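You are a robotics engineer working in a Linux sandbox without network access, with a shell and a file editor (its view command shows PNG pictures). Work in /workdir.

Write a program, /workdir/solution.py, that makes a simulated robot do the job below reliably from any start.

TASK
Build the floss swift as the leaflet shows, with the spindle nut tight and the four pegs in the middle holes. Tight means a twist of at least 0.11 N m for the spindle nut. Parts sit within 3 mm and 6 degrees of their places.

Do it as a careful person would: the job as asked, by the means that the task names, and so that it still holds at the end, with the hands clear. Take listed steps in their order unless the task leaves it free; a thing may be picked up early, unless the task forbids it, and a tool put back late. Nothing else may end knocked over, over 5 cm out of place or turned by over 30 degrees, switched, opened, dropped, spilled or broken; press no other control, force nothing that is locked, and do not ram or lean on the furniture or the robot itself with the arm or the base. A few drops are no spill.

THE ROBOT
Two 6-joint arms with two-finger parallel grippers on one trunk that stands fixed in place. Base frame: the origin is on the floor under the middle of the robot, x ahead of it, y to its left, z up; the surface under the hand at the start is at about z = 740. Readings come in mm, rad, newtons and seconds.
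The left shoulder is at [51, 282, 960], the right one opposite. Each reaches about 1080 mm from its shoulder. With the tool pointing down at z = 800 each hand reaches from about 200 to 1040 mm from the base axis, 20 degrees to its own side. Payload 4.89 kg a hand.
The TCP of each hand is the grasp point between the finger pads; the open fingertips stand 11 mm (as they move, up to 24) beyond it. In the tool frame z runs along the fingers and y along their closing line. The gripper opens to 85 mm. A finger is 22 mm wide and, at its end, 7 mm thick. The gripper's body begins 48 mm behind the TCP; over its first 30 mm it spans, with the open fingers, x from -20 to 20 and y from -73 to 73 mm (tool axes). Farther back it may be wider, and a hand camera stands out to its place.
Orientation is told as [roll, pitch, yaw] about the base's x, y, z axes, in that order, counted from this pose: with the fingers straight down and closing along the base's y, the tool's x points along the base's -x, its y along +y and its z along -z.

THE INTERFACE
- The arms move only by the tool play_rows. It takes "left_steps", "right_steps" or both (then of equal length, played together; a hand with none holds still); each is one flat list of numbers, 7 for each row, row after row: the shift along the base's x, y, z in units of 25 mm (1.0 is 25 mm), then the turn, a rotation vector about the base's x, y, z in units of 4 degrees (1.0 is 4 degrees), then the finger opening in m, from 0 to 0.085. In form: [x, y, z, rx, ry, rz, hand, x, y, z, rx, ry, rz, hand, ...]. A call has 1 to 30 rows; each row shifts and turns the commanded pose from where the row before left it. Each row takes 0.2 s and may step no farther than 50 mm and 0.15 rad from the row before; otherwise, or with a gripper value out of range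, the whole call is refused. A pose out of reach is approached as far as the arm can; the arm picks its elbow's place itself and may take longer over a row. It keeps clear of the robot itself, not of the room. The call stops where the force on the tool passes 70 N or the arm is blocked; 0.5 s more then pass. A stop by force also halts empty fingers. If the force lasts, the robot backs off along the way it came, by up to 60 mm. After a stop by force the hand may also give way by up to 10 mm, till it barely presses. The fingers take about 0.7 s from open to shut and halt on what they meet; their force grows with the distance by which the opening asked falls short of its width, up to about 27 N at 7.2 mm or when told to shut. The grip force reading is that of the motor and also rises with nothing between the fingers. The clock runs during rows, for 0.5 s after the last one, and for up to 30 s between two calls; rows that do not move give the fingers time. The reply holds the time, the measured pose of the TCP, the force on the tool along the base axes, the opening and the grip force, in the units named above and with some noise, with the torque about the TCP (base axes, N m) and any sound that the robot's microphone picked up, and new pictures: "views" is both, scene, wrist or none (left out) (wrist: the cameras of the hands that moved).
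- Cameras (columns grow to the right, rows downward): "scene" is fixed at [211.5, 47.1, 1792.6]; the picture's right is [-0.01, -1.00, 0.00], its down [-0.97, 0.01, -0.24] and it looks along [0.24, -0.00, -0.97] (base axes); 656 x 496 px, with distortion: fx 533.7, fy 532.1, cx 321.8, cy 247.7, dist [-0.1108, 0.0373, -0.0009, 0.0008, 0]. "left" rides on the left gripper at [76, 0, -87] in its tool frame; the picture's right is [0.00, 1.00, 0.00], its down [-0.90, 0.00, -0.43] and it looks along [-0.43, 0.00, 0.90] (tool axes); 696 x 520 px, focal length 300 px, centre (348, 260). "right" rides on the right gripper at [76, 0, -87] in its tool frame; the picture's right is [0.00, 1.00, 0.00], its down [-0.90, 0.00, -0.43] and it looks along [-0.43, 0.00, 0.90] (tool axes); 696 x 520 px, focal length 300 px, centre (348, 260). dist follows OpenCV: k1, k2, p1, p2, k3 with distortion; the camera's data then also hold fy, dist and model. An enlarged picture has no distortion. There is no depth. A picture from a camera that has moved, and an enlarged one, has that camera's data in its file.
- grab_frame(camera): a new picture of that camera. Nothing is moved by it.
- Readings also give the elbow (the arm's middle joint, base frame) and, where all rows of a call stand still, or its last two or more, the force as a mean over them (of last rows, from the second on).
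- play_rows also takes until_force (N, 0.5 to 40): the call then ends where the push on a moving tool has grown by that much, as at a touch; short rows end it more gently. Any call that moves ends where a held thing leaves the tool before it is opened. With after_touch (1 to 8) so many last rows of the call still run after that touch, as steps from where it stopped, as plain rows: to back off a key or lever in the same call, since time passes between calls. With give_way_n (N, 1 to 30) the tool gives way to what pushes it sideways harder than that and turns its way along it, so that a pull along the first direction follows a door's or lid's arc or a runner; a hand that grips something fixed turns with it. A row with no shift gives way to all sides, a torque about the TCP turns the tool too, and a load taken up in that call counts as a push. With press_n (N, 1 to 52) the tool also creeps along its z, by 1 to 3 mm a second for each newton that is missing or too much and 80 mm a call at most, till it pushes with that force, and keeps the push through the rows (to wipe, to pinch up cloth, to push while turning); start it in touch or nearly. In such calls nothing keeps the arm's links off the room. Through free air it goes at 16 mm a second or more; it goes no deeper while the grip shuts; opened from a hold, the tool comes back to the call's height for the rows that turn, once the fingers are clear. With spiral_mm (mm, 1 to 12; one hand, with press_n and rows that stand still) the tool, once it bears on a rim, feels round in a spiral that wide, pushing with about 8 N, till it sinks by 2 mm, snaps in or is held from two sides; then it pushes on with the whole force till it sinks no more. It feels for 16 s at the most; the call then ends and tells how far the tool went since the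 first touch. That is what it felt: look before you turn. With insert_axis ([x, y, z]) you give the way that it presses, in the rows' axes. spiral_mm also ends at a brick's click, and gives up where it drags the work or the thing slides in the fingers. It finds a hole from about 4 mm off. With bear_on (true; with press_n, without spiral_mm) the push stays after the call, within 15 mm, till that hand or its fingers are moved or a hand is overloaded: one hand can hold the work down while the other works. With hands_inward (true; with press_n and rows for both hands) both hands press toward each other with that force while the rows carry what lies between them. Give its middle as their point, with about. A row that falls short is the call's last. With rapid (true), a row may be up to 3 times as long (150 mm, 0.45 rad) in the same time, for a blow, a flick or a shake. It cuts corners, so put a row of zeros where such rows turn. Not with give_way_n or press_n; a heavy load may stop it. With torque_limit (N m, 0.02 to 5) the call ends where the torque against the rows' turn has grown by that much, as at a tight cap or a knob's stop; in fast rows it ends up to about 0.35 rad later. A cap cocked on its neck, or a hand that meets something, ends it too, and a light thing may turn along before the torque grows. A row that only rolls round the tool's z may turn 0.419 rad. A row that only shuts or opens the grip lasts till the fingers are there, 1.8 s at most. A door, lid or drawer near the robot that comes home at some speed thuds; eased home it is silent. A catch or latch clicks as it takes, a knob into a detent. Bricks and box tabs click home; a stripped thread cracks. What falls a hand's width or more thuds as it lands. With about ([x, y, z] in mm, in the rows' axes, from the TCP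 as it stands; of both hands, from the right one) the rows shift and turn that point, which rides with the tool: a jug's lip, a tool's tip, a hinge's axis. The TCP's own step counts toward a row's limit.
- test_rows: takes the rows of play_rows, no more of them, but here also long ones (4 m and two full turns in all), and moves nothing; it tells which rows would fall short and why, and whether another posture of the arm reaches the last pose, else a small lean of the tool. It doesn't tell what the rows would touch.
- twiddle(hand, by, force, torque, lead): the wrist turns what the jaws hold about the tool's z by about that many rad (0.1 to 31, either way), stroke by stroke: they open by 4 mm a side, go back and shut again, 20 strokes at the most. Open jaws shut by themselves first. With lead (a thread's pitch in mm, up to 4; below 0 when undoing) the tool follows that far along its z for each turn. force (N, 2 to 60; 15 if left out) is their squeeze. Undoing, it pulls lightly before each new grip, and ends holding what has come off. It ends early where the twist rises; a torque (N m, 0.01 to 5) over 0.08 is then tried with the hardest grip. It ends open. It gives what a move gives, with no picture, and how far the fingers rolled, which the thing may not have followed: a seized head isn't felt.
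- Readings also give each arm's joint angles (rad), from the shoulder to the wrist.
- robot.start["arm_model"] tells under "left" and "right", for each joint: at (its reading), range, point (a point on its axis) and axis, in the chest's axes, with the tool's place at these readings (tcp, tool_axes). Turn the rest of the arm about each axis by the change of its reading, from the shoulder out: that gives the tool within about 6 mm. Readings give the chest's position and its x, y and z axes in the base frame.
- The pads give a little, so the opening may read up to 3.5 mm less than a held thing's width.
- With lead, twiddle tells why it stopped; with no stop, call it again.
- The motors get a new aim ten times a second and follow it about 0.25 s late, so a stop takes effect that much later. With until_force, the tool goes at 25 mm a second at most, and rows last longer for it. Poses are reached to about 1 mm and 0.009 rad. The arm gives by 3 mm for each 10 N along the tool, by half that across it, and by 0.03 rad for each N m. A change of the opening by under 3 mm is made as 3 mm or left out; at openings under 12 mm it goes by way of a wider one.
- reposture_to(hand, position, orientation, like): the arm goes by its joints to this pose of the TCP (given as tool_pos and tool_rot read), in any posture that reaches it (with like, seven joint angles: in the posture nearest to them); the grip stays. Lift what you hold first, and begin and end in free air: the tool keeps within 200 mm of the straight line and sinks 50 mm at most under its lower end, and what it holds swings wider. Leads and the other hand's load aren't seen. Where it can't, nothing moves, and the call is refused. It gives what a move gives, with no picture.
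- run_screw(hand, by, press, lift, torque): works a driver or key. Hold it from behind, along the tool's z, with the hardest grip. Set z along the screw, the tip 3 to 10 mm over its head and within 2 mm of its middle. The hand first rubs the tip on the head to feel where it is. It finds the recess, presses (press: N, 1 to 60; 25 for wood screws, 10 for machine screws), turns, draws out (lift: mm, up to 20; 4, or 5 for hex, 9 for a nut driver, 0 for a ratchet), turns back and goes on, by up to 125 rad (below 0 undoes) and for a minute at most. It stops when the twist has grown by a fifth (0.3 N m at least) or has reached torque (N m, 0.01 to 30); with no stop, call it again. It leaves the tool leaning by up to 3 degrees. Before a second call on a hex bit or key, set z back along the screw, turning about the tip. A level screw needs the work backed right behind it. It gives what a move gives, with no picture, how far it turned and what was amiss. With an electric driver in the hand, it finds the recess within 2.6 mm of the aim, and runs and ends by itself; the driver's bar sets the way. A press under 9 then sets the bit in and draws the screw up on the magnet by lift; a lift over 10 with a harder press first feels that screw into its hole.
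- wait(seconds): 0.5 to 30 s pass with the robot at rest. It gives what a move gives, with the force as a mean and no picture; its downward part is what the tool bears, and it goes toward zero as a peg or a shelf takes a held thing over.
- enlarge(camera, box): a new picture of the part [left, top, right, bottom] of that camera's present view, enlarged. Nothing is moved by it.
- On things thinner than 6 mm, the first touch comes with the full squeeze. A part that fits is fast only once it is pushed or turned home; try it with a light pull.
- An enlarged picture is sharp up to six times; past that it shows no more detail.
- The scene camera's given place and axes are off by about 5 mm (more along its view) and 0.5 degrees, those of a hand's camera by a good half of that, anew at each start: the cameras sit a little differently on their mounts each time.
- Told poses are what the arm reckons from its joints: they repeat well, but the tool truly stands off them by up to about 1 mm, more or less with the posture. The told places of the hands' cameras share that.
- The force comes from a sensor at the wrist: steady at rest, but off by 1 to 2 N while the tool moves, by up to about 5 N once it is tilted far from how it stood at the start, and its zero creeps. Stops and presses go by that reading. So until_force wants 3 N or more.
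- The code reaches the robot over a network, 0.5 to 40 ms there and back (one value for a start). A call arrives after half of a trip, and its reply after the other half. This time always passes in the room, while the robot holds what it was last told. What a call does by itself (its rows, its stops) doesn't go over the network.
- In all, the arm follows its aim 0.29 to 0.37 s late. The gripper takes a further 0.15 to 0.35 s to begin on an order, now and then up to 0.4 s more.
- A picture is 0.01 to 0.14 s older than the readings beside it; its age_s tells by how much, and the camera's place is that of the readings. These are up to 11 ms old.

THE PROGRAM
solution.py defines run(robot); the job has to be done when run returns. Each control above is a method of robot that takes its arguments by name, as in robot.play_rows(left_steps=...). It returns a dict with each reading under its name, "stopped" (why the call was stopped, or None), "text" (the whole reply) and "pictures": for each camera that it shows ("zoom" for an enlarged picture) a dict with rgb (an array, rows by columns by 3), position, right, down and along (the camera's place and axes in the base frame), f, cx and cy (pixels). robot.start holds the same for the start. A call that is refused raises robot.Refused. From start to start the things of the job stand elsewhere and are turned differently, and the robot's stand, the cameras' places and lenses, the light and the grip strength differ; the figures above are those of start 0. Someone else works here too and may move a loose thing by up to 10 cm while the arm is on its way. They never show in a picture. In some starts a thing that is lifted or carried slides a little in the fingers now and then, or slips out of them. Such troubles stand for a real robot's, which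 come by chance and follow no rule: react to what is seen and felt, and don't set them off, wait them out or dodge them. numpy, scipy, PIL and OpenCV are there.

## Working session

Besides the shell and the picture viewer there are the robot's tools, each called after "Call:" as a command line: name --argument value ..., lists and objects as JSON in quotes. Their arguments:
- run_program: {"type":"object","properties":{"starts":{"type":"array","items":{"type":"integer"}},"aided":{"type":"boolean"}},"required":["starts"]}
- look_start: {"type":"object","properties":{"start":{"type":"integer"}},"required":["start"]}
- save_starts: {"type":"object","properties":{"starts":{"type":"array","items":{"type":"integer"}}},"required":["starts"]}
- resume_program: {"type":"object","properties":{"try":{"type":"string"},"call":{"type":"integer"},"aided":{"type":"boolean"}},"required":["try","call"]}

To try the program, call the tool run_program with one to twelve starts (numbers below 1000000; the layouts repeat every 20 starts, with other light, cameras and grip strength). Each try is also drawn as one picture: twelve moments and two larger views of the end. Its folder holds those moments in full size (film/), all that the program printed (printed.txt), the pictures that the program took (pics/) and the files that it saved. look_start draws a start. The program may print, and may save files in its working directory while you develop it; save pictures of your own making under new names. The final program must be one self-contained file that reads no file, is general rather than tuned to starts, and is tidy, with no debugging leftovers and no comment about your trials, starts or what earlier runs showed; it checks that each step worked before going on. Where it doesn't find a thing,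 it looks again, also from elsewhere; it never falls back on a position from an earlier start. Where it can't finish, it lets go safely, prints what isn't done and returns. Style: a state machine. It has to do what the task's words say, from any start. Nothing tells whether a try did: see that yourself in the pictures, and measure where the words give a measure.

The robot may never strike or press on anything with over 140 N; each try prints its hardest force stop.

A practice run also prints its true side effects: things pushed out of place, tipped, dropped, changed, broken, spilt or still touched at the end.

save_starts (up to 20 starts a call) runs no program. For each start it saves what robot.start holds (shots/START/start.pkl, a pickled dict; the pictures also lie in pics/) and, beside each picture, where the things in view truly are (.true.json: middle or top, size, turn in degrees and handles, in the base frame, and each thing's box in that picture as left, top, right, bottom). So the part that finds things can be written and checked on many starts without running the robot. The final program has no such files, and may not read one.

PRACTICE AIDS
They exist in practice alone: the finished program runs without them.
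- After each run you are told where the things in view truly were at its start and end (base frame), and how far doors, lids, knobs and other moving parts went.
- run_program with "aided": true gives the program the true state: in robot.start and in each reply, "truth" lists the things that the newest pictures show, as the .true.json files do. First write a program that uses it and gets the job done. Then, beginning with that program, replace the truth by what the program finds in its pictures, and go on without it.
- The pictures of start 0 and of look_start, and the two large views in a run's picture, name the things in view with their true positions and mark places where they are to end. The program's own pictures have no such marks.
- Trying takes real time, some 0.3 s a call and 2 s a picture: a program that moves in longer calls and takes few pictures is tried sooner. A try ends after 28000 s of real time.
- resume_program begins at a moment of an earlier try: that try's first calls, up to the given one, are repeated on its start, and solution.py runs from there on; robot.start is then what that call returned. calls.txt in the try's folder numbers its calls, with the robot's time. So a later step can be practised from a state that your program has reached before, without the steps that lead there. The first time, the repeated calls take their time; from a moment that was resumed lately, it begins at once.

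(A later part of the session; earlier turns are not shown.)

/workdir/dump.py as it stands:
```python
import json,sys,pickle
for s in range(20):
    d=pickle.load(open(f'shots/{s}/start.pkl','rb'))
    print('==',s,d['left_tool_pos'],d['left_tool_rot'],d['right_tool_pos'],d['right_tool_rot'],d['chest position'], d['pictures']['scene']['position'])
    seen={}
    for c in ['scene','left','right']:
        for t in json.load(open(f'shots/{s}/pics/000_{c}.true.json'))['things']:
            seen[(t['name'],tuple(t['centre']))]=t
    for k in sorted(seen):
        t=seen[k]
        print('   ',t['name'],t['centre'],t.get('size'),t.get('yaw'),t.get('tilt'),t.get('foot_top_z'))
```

View /workdir/pics/all0.png

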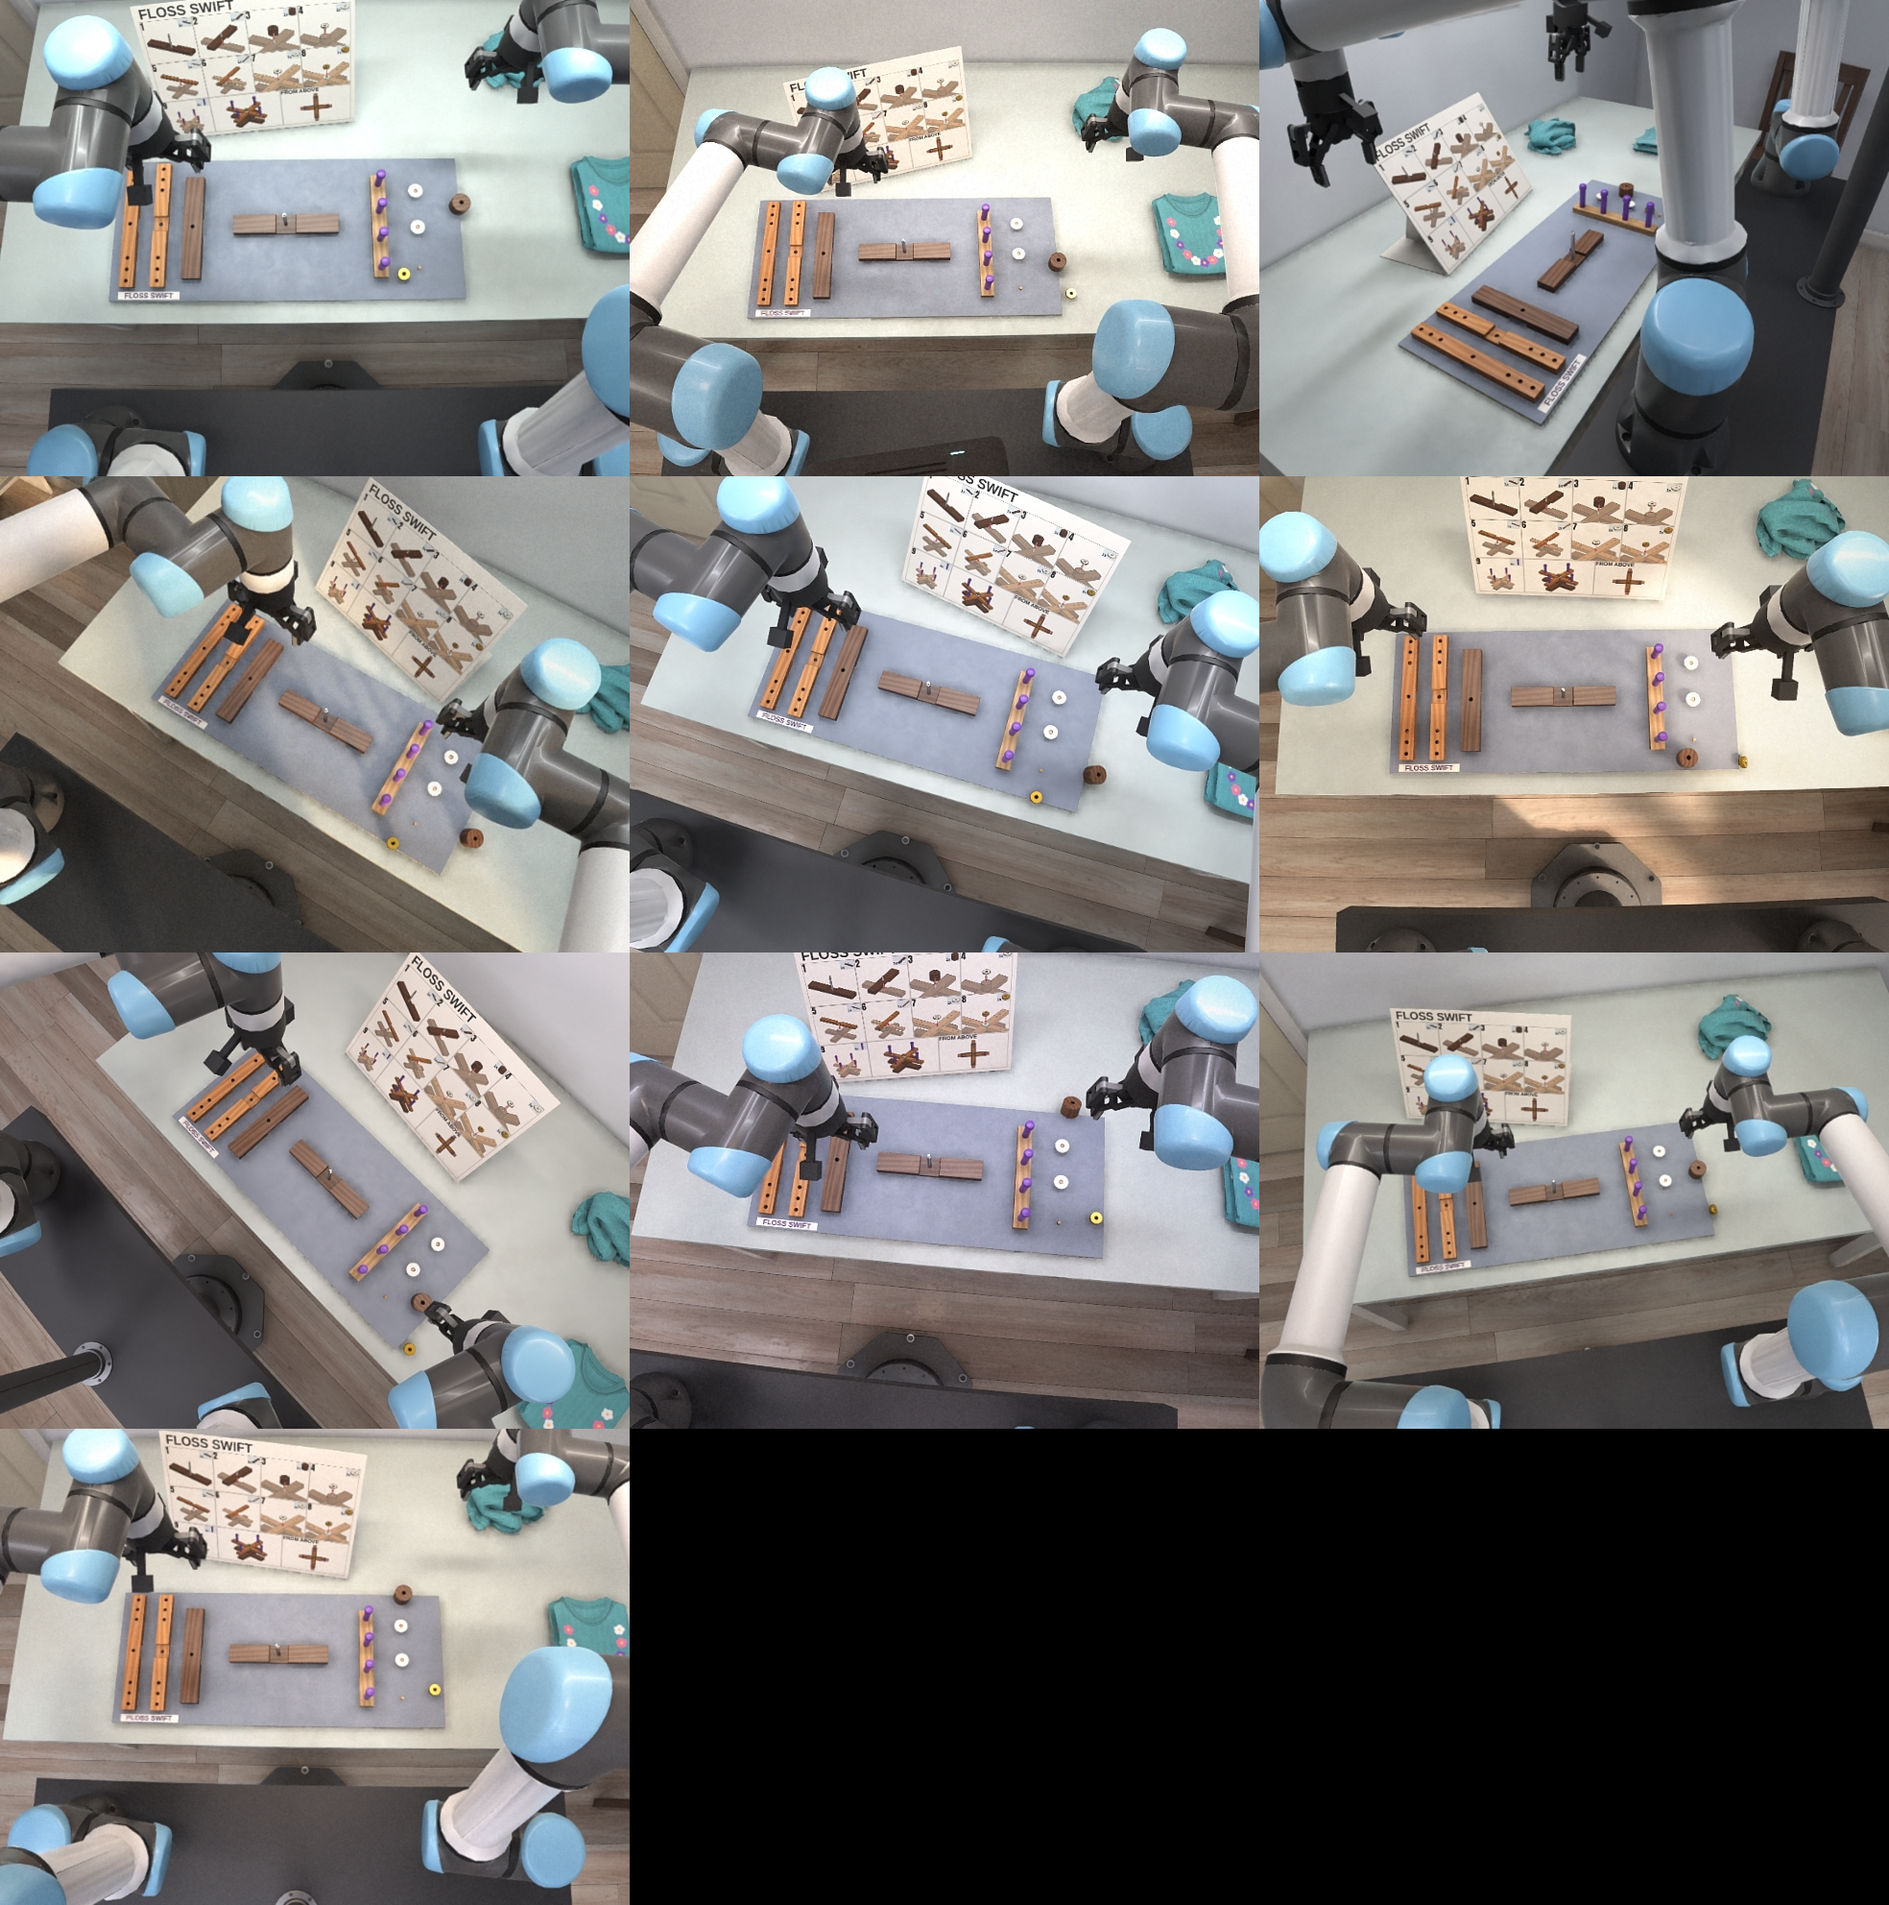

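View /workdir/pics/all1.png

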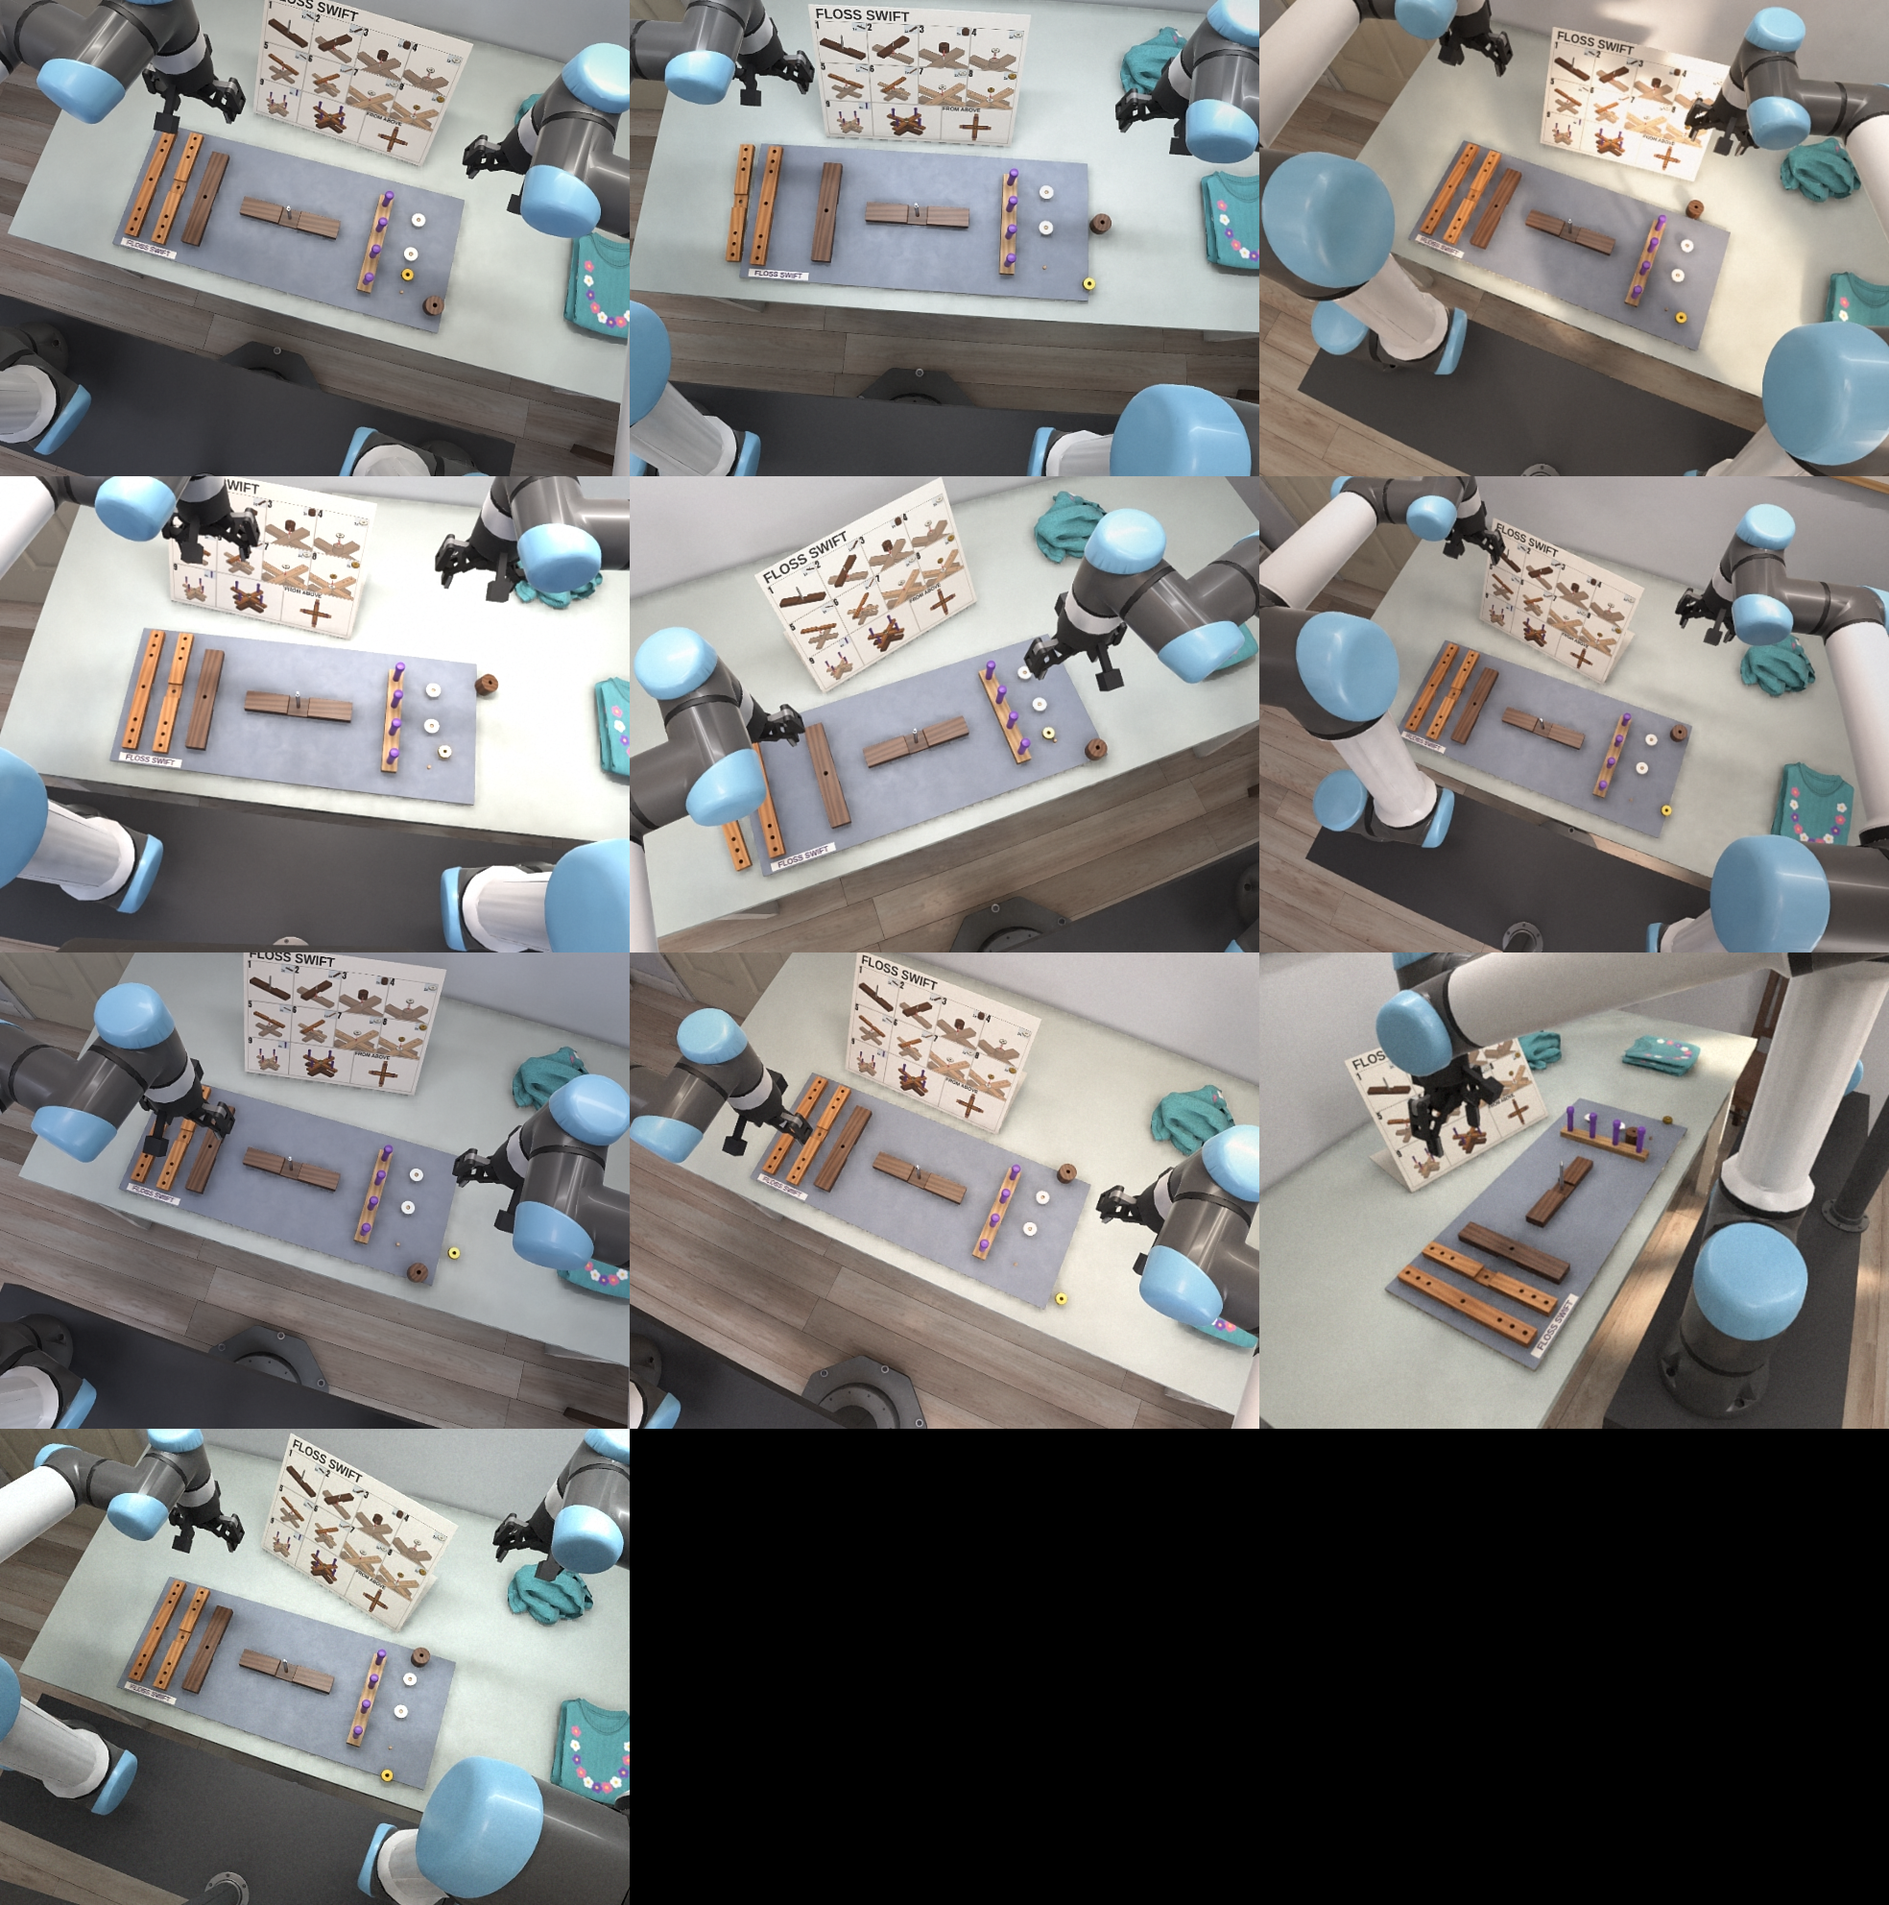

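```bash
cd /workdir; python3 dump.py > dump.txt; grep -E "==|board|nut|hub|leaflet" dump.txt | cut -c1-170 | tail -55;  grep -v == dump.txt | sed 's/\[.*//' | sort | uniq -c
```

```text
    spindle nut [452.0, -328.0, 751.0] [26.0, 26.0, 14.0] -46.0 49 [733.0, 769.0]
    swift leaflet [866.0, 179.0, 873.0] [420.0, 193.0, 265.0] -102.0 0 [740.0, 1005.0]
    wooden hub [556.0, -309.0, 764.0] [40.0, 40.0, 30.0] -90.0 0 [749.0, 779.0]
== 9 [516.9, 217.0, 1090.8] [-0.002, 0.002, 0.004] [713.7, -362.3, 996.4] [-0.004, 0.0, 0.002] [0.1, -0.1, 960.0] [ 162.5  -21.6 1835.8]
    floss swift board [445.0, 50.0, 752.0] [740.0, 310.0, 25.0] -90.0 0 [740.0, 765.0]
    spindle nut [373.0, -296.0, 756.0] [26.0, 26.0, 14.0] 141.0 0 [749.0, 763.0]
    swift leaflet [765.0, 90.0, 873.0] [420.0, 193.0, 265.0] -98.0 0 [740.0, 1005.0]
    wooden hub [594.0, -231.0, 764.0] [40.0, 40.0, 30.0] -92.0 0 [749.0, 779.0]
== 10 [542.7, 142.4, 1096.0] [-0.002, -0.002, 0.002] [564.2, -340.3, 1071.1] [0.0, 0.0, 0.0] [0.0, 0.1, 959.8] [ 215.8 -123.2 1760.5]
    floss swift board [495.0, 0.0, 752.0] [740.0, 310.0, 25.0] -90.0 0 [740.0, 765.0]
    spindle nut [444.0, -278.0, 756.0] [26.0, 26.0, 14.0] -139.0 0 [749.0, 763.0]
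    swift leaflet [816.0, -55.0, 873.0] [420.0, 193.0, 265.0] -94.0 0 [740.0, 1005.0]
    wooden hub [392.0, -345.0, 764.0] [40.0, 40.0, 30.0] 55.0 0 [749.0, 779.0]
== 11 [696.7, 251.0, 1013.4] [0.0, 0.0, 0.0] [641.1, -390.9, 1053.1] [0.0, -0.002, 0.0] [0.1, 0.1, 960.0] [ 237.5  -69.4 1816.9]
    floss swift board [545.0, 0.0, 752.0] [740.0, 310.0, 25.0] -90.0 0 [740.0, 765.0]
    spindle nut [425.0, -368.0, 756.0] [26.0, 26.0, 14.0] 78.0 0 [749.0, 763.0]
    swift leaflet [825.0, 15.0, 873.0] [420.0, 193.0, 265.0] -90.0 0 [740.0, 1005.0]
    wooden hub [558.0, -395.0, 755.0] [40.0, 40.0, 30.0] -147.0 0 [740.0, 770.0]
== 12 [609.7, 408.8, 1063.6] [0.0, 0.0, 0.0] [640.9, -87.8, 1011.7] [0.0, 0.0, 0.0] [0.0, 0.1, 960.1] [  84.7    1.8 1730.7]
    floss swift board [445.0, 150.0, 752.0] [740.0, 310.0, 25.0] -90.0 0 [740.0, 765.0]
    spindle nut [347.0, -161.0, 756.0] [26.0, 26.0, 14.0] 90.0 0 [749.0, 763.0]
    swift leaflet [783.0, 123.0, 873.0] [420.0, 193.0, 265.0] -85.0 0 [740.0, 1005.0]
    wooden hub [624.0, -117.0, 755.0] [40.0, 40.0, 30.0] 128.0 0 [740.0, 770.0]
== 13 [525.9, 193.3, 1083.7] [0.0, 0.0, 0.0] [514.8, -223.0, 1084.8] [0.0, 0.0, 0.0] [-0.0, 0.0, 960.1] [  17.7  -24.2 1772.6]
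    floss swift board [395.0, 50.0, 752.0] [740.0, 310.0, 25.0] -90.0 0 [740.0, 765.0]
    spindle nut [339.0, -254.0, 756.0] [26.0, 26.0, 14.0] -142.0 0 [749.0, 763.0]
    swift leaflet [698.0, 155.0, 873.0] [420.0, 193.0, 265.0] -97.0 0 [740.0, 1005.0]
    wooden hub [497.0, -338.0, 760.0] [40.0, 40.0, 30.0] 136.0 16 [737.0, 782.0]
== 14 [573.7, 340.4, 1045.3] [0.0, 0.0, 0.0] [543.3, -138.6, 1065.4] [0.0, 0.0, 0.0] [-0.1, -0.0, 960.0] [ 264.8  167.8 1772.7]
    floss swift board [595.0, 100.0, 752.0] [740.0, 310.0, 25.0] -90.0 0 [740.0, 765.0]
    spindle nut [524.0, -167.0, 756.0] [26.0, 26.0, 14.0] 18.0 0 [749.0, 763.0]
    wooden hub [456.0, -244.0, 764.0] [40.0, 40.0, 30.0] -4.0 0 [749.0, 779.0]
== 15 [682.9, 419.2, 1000.0] [0.0, 0.0, 0.0] [640.4, -133.6, 1049.1] [0.0, 0.002, 0.0] [-0.2, -0.1, 960.1] [ 134.2  -20.7 1758.1]
    spindle nut [310.0, -215.0, 756.0] [26.0, 26.0, 14.0] -159.0 0 [749.0, 763.0]
    swift leaflet [708.0, 234.0, 873.0] [420.0, 193.0, 265.0] -100.0 0 [740.0, 1005.0]
    wooden hub [511.0, -187.0, 764.0] [40.0, 40.0, 30.0] 67.0 0 [749.0, 779.0]
== 16 [530.2, 181.6, 1063.2] [0.0, 0.0, 0.0] [570.3, -304.8, 1058.1] [0.0, 0.0, 0.0] [0.1, 0.2, 959.9] [ 293.5  -89.7 1750.5]
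    floss swift board [595.0, 50.0, 752.0] [740.0, 310.0, 25.0] -90.0 0 [740.0, 765.0]
    spindle nut [523.0, -349.0, 747.0] [26.0, 26.0, 14.0] -90.0 0 [740.0, 754.0]
    wooden hub [455.0, -279.0, 764.0] [40.0, 40.0, 30.0] -157.0 0 [749.0, 779.0]
== 17 [606.3, 270.2, 1016.2] [-0.002, -0.002, 0.0] [663.2, -344.8, 1092.9] [0.002, -0.002, 0.0] [-0.0, -0.0, 960.1] [ 400.8 -139.3 1774.2]
    floss swift board [695.0, 50.0, 752.0] [740.0, 310.0, 25.0] -90.0 0 [740.0, 765.0]
    spindle nut [576.0, -344.0, 747.0] [26.0, 26.0, 14.0] -20.0 0 [740.0, 754.0]
    swift leaflet [981.0, 135.0, 873.0] [420.0, 193.0, 265.0] -92.0 0 [740.0, 1005.0]
    wooden hub [845.0, -256.0, 764.0] [40.0, 40.0, 30.0] 88.0 0 [749.0, 779.0]
== 18 [529.9, 345.5, 990.7] [0.0, 0.0, 0.0] [591.6, -137.5, 1056.7] [0.0, 0.0, 0.0] [0.1, 0.1, 959.9] [  84.8  790.7 1408.4]
    floss swift board [445.0, 150.0, 752.0] [740.0, 310.0, 25.0] -90.0 0 [740.0, 765.0]
    spindle nut [344.0, -215.0, 756.0] [26.0, 26.0, 14.0] 0.0 0 [749.0, 763.0]
    swift leaflet [778.0, 74.0, 873.0] [420.0, 193.0, 265.0] -104.0 0 [740.0, 1005.0]
    wooden hub [390.0, -96.0, 764.0] [40.0, 40.0, 30.0] 95.0 0 [749.0, 779.0]
== 19 [543.6, 248.8, 992.6] [0.0, 0.0, 0.0] [614.6, -333.1, 1097.6] [0.0, 0.0, 0.0] [-0.1, -0.0, 960.0] [  83.8 -118.2 1794.2]
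    floss swift board [395.0, 50.0, 752.0] [740.0, 310.0, 25.0] -90.0 0 [740.0, 765.0]
    spindle nut [244.0, -234.0, 756.0] [26.0, 26.0, 14.0] 17.0 0 [749.0, 763.0]
    swift leaflet [734.0, 3.0, 873.0] [420.0, 193.0, 265.0] -108.0 0 [740.0, 1005.0]
    wooden hub [528.0, -234.0, 764.0] [40.0, 40.0, 30.0] 87.0 0 [749.0, 779.0]
     20     cross foot 
     19     floss swift board 
      8     folded teal t-shirt 
     40     nylon washer 
     19     spindle foot 
     19     spindle nut 
     40     swift arm 
     16     swift leaflet 
     80     swift peg 
      4     teal t-shirt 
     20     wooden hub 
```

```bash
cd /workdir; grep -E "==|arm|foot" dump.txt | cut -c1-110 | sed -n '50,100p'; cat > solution.py <<'E'
import numpy as np
from PIL import Image
def run(robot):
    def z(cam,box,name):
        r=robot.enlarge(camera=cam,box=box)
        p=r['pictures']['zoom']
        print(name,{k:(v if k!='rgb' else v.shape) for k,v in p.items()})
        Image.fromarray(p['rgb']).save(name+'.png')
    z('scene',[180,0,420,160],'leaf')
    z('scene',[185,10,305,90],'leaf1')
    z('scene',[300,10,420,90],'leaf2')
    z('scene',[185,70,305,150],'leaf3')
    z('scene',[300,70,420,150],'leaf4')
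    z('scene',[240,190,360,270],'foot')
    z('scene',[380,170,510,320],'small')
    z('scene',[90,140,230,300],'arms')
    print(robot.grab_frame(camera='left')['text'])
E
```

```text
    swift arm [453.0, 380.0, 757.0] [270.0, 30.0, 16.0] 0.0 180 [749.0, 765.0]
== 10 [542.7, 142.4, 1096.0] [-0.002, -0.002, 0.002] [564.2, -340.3, 1071.1] [0.0, 0.0, 0.0] [0.0, 0.1, 959.8]
    cross foot [495.0, 195.0, 758.0] [220.0, 40.0, 18.0] 0.0 180 [749.0, 767.0]
    spindle foot [500.0, 0.0, 791.0] [220.0, 40.0, 84.0] -90.0 0 [749.0, 833.0]
    swift arm [503.0, 265.0, 757.0] [270.0, 30.0, 16.0] 0.0 0 [749.0, 765.0]
    swift arm [503.0, 330.0, 757.0] [270.0, 30.0, 16.0] 0.0 180 [749.0, 765.0]
== 11 [696.7, 251.0, 1013.4] [0.0, 0.0, 0.0] [641.1, -390.9, 1053.1] [0.0, -0.002, 0.0] [0.1, 0.1, 960.0] [ 23
    cross foot [545.0, 195.0, 758.0] [220.0, 40.0, 18.0] 0.0 180 [749.0, 767.0]
    spindle foot [550.0, 0.0, 791.0] [220.0, 40.0, 84.0] -90.0 0 [749.0, 833.0]
    swift arm [553.0, 330.0, 757.0] [270.0, 30.0, 16.0] 0.0 180 [749.0, 765.0]
    swift arm [558.0, 395.0, 748.0] [270.0, 30.0, 16.0] -177.0 0 [740.0, 756.0]
== 12 [609.7, 408.8, 1063.6] [0.0, 0.0, 0.0] [640.9, -87.8, 1011.7] [0.0, 0.0, 0.0] [0.0, 0.1, 960.1] [  84.7 
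    cross foot [445.0, 345.0, 758.0] [220.0, 40.0, 18.0] 0.0 180 [749.0, 767.0]
    spindle foot [450.0, 150.0, 791.0] [220.0, 40.0, 84.0] -90.0 0 [749.0, 833.0]
    swift arm [453.0, 415.0, 757.0] [270.0, 30.0, 16.0] 0.0 0 [749.0, 765.0]
    swift arm [453.0, 480.0, 757.0] [270.0, 30.0, 16.0] 0.0 180 [749.0, 765.0]
== 13 [525.9, 193.3, 1083.7] [0.0, 0.0, 0.0] [514.8, -223.0, 1084.8] [0.0, 0.0, 0.0] [-0.0, 0.0, 960.1] [  17.
    cross foot [395.0, 245.0, 758.0] [220.0, 40.0, 18.0] 0.0 180 [749.0, 767.0]
    spindle foot [400.0, 50.0, 791.0] [220.0, 40.0, 84.0] -90.0 0 [749.0, 833.0]
    swift arm [403.0, 315.0, 757.0] [270.0, 30.0, 16.0] 0.0 0 [749.0, 765.0]
    swift arm [403.0, 380.0, 757.0] [270.0, 30.0, 16.0] 0.0 180 [749.0, 765.0]
== 14 [573.7, 340.4, 1045.3] [0.0, 0.0, 0.0] [543.3, -138.6, 1065.4] [0.0, 0.0, 0.0] [-0.1, -0.0, 960.0] [ 264
    cross foot [595.0, 295.0, 758.0] [220.0, 40.0, 18.0] 0.0 180 [749.0, 767.0]
    spindle foot [600.0, 100.0, 791.0] [220.0, 40.0, 84.0] -90.0 0 [749.0, 833.0]
    swift arm [603.0, 430.0, 757.0] [270.0, 30.0, 16.0] 0.0 180 [749.0, 765.0]
    swift arm [603.0, 515.0, 748.0] [270.0, 30.0, 16.0] 5.0 0 [740.0, 756.0]
== 15 [682.9, 419.2, 1000.0] [0.0, 0.0, 0.0] [640.4, -133.6, 1049.1] [0.0, 0.002, 0.0] [-0.2, -0.1, 960.1] [ 1
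    cross foot [395.0, 345.0, 758.0] [220.0, 40.0, 18.0] 0.0 180 [749.0, 767.0]
    swift arm [403.0, 415.0, 757.0] [270.0, 30.0, 16.0] 0.0 0 [749.0, 765.0]
    swift arm [403.0, 480.0, 757.0] [270.0, 30.0, 16.0] 0.0 180 [749.0, 765.0]
== 16 [530.2, 181.6, 1063.2] [0.0, 0.0, 0.0] [570.3, -304.8, 1058.1] [0.0, 0.0, 0.0] [0.1, 0.2, 959.9] [ 293.5
    cross foot [595.0, 245.0, 758.0] [220.0, 40.0, 18.0] 0.0 180 [749.0, 767.0]
    spindle foot [600.0, 50.0, 791.0] [220.0, 40.0, 84.0] -90.0 0 [749.0, 833.0]
    swift arm [603.0, 315.0, 757.0] [270.0, 30.0, 16.0] 0.0 0 [749.0, 765.0]
    swift arm [603.0, 380.0, 757.0] [270.0, 30.0, 16.0] 0.0 180 [749.0, 765.0]
== 17 [606.3, 270.2, 1016.2] [-0.002, -0.002, 0.0] [663.2, -344.8, 1092.9] [0.002, -0.002, 0.0] [-0.0, -0.0, 9
    cross foot [695.0, 245.0, 758.0] [220.0, 40.0, 18.0] 0.0 180 [749.0, 767.0]
    spindle foot [700.0, 50.0, 791.0] [220.0, 40.0, 84.0] -90.0 0 [749.0, 833.0]
    swift arm [703.0, 315.0, 757.0] [270.0, 30.0, 16.0] 0.0 0 [749.0, 765.0]
    swift arm [703.0, 380.0, 757.0] [270.0, 30.0, 16.0] 0.0 180 [749.0, 765.0]
== 18 [529.9, 345.5, 990.7] [0.0, 0.0, 0.0] [591.6, -137.5, 1056.7] [0.0, 0.0, 0.0] [0.1, 0.1, 959.9] [  84.8 
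    cross foot [445.0, 345.0, 758.0] [220.0, 40.0, 18.0] 0.0 180 [749.0, 767.0]
    spindle foot [450.0, 150.0, 791.0] [220.0, 40.0, 84.0] -90.0 0 [749.0, 833.0]
    swift arm [453.0, 415.0, 757.0] [270.0, 30.0, 16.0] 0.0 0 [749.0, 765.0]
    swift arm [453.0, 480.0, 757.0] [270.0, 30.0, 16.0] 0.0 180 [749.0, 765.0]
== 19 [543.6, 248.8, 992.6] [0.0, 0.0, 0.0] [614.6, -333.1, 1097.6] [0.0, 0.0, 0.0] [-0.1, -0.0, 960.0] [  83.
    cross foot [395.0, 245.0, 758.0] [220.0, 40.0, 18.0] 0.0 180 [749.0, 767.0]
    spindle foot [400.0, 50.0, 791.0] [220.0, 40.0, 84.0] -90.0 0 [749.0, 833.0]
    swift arm [403.0, 315.0, 757.0] [270.0, 30.0, 16.0] 0.0 0 [749.0, 765.0]
    swift arm [403.0, 380.0, 757.0] [270.0, 30.0, 16.0] 0.0 180 [749.0, 765.0]
```

Call:
run_program --starts '[11]' --aided true

```text
start 11: the program ran to its end; ended at 2 s after 9 calls; force stops 0; side effects: none; picture: runs/002_start11/film.png
truly, at the start (base frame, mm): cross foot middle [545.0, 195.0, 758.0], turned 0.0 degrees; wooden hub middle [558.0, -395.0, 755.0], turned -147.0 degrees; nylon washer middle [540.0, -275.0, 760.0], turned -90.0 degrees; nylon washer middle [620.0, -275.0, 760.0], turned -90.0 degrees; swift arm middle [558.0, 395.0, 748.0], turned -177.0 degrees; swift arm middle [553.0, 330.0, 757.0], turned 0.0 degrees; swift peg middle [455.0, -195.0, 790.0], turned -90.0 degrees; swift peg middle [515.0, -195.0, 790.0], turned -90.0 degrees; swift peg middle [575.0, -195.0, 790.0], turned -90.0 degrees; swift peg middle [635.0, -195.0, 790.0], turned -90.0 degrees; spindle nut middle [425.0, -368.0, 756.0], turned 78.0 degrees; swift leaflet middle [825.0, 15.0, 873.0], turned -90.0 degrees; spindle foot middle [550.0, 0.0, 791.0], turned -90.0 degrees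; floss swift board middle [545.0, 0.0, 752.0], turned -90.0 degrees; folded teal t-shirt middle [590.0, -724.0, 771.0], turned -89.0 degrees; folded teal t-shirt middle [600.0, -720.0, 750.0], turned -91.0 degrees
truly, at the end (base frame, mm): cross foot middle [545.0, 195.0, 758.0], turned 0.0 degrees; wooden hub middle [558.0, -395.0, 755.0], turned -147.0 degrees; nylon washer middle [540.0, -275.0, 760.0], turned -90.0 degrees; nylon washer middle [620.0, -275.0, 760.0], turned -90.0 degrees; swift arm middle [558.0, 395.0, 748.0], turned -177.0 degrees; swift arm middle [553.0, 330.0, 757.0], turned 0.0 degrees; swift peg middle [455.0, -195.0, 790.0], turned -90.0 degrees; swift peg middle [515.0, -195.0, 790.0], turned -90.0 degrees; swift peg middle [575.0, -195.0, 790.0], turned -90.0 degrees; swift peg middle [635.0, -195.0, 790.0], turned -90.0 degrees; spindle nut middle [425.0, -368.0, 756.0], turned 78.0 degrees; swift leaflet middle [825.0, 15.0, 873.0], turned -90.0 degrees; spindle foot middle [550.0, 0.0, 791.0], turned -90.0 degrees; floss swift board middle [545.0, 0.0, 752.0], turned -90.0 degrees; folded teal t-shirt middle [590.0, -724.0, 771.0], turned -89.0 degrees; folded teal t-shirt middle [600.0, -720.0, 750.0], turned -91.0 degrees
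leaf {'position': array([ 237.5,  -69.4, 1816.9]), 'right': array([ 0.0632, -0.998 ,  0.    ]), 'down': array([-0.9674, -0.0613, -0.2456]), 'along': array([ 0.2451,  0.0155, -0.9694]), 'f': 1422.5, 'cx': 388.6, 'cy': 707.8, 'age_s': 0.043, 'rgb': (502, 656, 3)}
leaf1 {'position': array([ 237.5,  -69.4, 1816.9]), 'right': array([ 0.0632, -0.998 ,  0.    ]), 'down': array([-0.9674, -0.0613, -0.2456]), 'along': array([ 0.2451,  0.0155, -0.9694]), 'f': 2837.1, 'cx': 746.0, 'cy': 1323.0, 'age_s': 0.027, 'rgb': (502, 656, 3)}
leaf2 {'position': array([ 237.5,  -69.4, 1816.9]), 'right': array([ 0.0632, -0.998 ,  0.    ]), 'down': array([-0.9674, -0.0613, -0.2456]), 'along': array([ 0.2451,  0.0155, -0.9694]), 'f': 2861.3, 'cx': 119.2, 'cy': 1329.3, 'age_s': 0.044, 'rgb': (502, 656, 3)}
leaf3 {'position': array([ 237.5,  -69.4, 1816.9]), 'right': array([ 0.0632, -0.998 ,  0.    ]), 'down': array([-0.9674, -0.0613, -0.2456]), 'along': array([ 0.2451,  0.0155, -0.9694]), 'f': 2865.4, 'cx': 746.4, 'cy': 999.8, 'age_s': 0.038, 'rgb': (502, 656, 3)}
leaf4 {'position': array([ 237.5,  -69.4, 1816.9]), 'right': array([ 0.0632, -0.998 ,  0.    ]), 'down': array([-0.9674, -0.0613, -0.2456]), 'along': array([ 0.2451,  0.0155, -0.9694]), 'f': 2885.9, 'cx': 119.3, 'cy': 1003.0, 'age_s': 0.042, 'rgb': (502, 656, 3)}
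foot {'position': array([ 237.5,  -69.4, 1816.9]), 'right': array([ 0.0632, -0.998 ,  0.    ]), 'down': array([-0.9674, -0.0613, -0.2456]), 'along': array([ 0.2451,  0.0155, -0.9694]), 'f': 2917.3, 'cx': 447.4, 'cy': 347.8, 'age_s': 0.046, 'rgb': (502, 656, 3)}
small {'position': array([ 237.5,  -69.4, 1816.9]), 'right': array([ 0.0632, -0.998 ,  0.    ]), 'down': array([-0.9674, -0.0613, -0.2456]), 'along': array([ 0.2451,  0.0155, -0.9694]), 'f': 1758.4, 'cx': -81.4, 'cy': 259.6, 'age_s': 0.036, 'rgb': (502, 656, 3)}
arms {'position': array([ 237.5,  -69.4, 1816.9]), 'right': array([ 0.0632, -0.998 ,  0.    ]), 'down': array([-0.9674, -0.0613, -0.2456]), 'along': array([ 0.2451,  0.0155, -0.9694]), 'f': 1634.4, 'cx': 831.4, 'cy': 337.6, 'age_s': 0.027, 'rgb': (502, 656, 3)}
taken
```

```bash
cd /workdir/runs/002_start11; ls -R; cat calls.txt; python3 -c "
from PIL import Image
W=Image.new('RGB',(1312,1004))
for i in range(4): W.paste(Image.open(f'leaf{i+1}.png'),((i%2)*656,(i//2)*502))
W.save('/workdir/pics/leaf.png')
W=Image.new('RGB',(1312,1004))
for i,n in enumerate(['leaf','foot','small','arms']): W.paste(Image.open(f'{n}.png'),((i%2)*656,(i//2)*502))
W.save('/workdir/pics/parts.png')
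"
```

```text
.:
arms.png
calls.txt
film
film.png
foot.png
leaf.png
leaf1.png
leaf2.png
leaf3.png
leaf4.png
pics
printed.txt
small.png
solution.py

./film:
00_0s.png
01_0s.png
02_0s.png
03_0s.png
04_0s.png
05_0s.png
06_2s.png
07_2s.png
08_2s.png
09_2s.png
10_2s.png
11_2s.png

./pics:
000_left.json
000_left.png
000_right.json
000_right.png
000_scene.json
000_scene.png
001_zoom.json
001_zoom.png
002_zoom.json
002_zoom.png
003_zoom.json
003_zoom.png
004_zoom.json
004_zoom.png
005_zoom.json
005_zoom.png
006_zoom.json
006_zoom.png
007_zoom.json
007_zoom.png
008_zoom.json
008_zoom.png
009_left.json
009_left.png
1 0.1 s enlarge
2 0.3 s enlarge
3 0.6 s enlarge
4 0.8 s enlarge
5 1.1 s enlarge
6 1.4 s enlarge
7 1.6 s enlarge
8 1.9 s enlarge
9 2.2 s grab_frame
```

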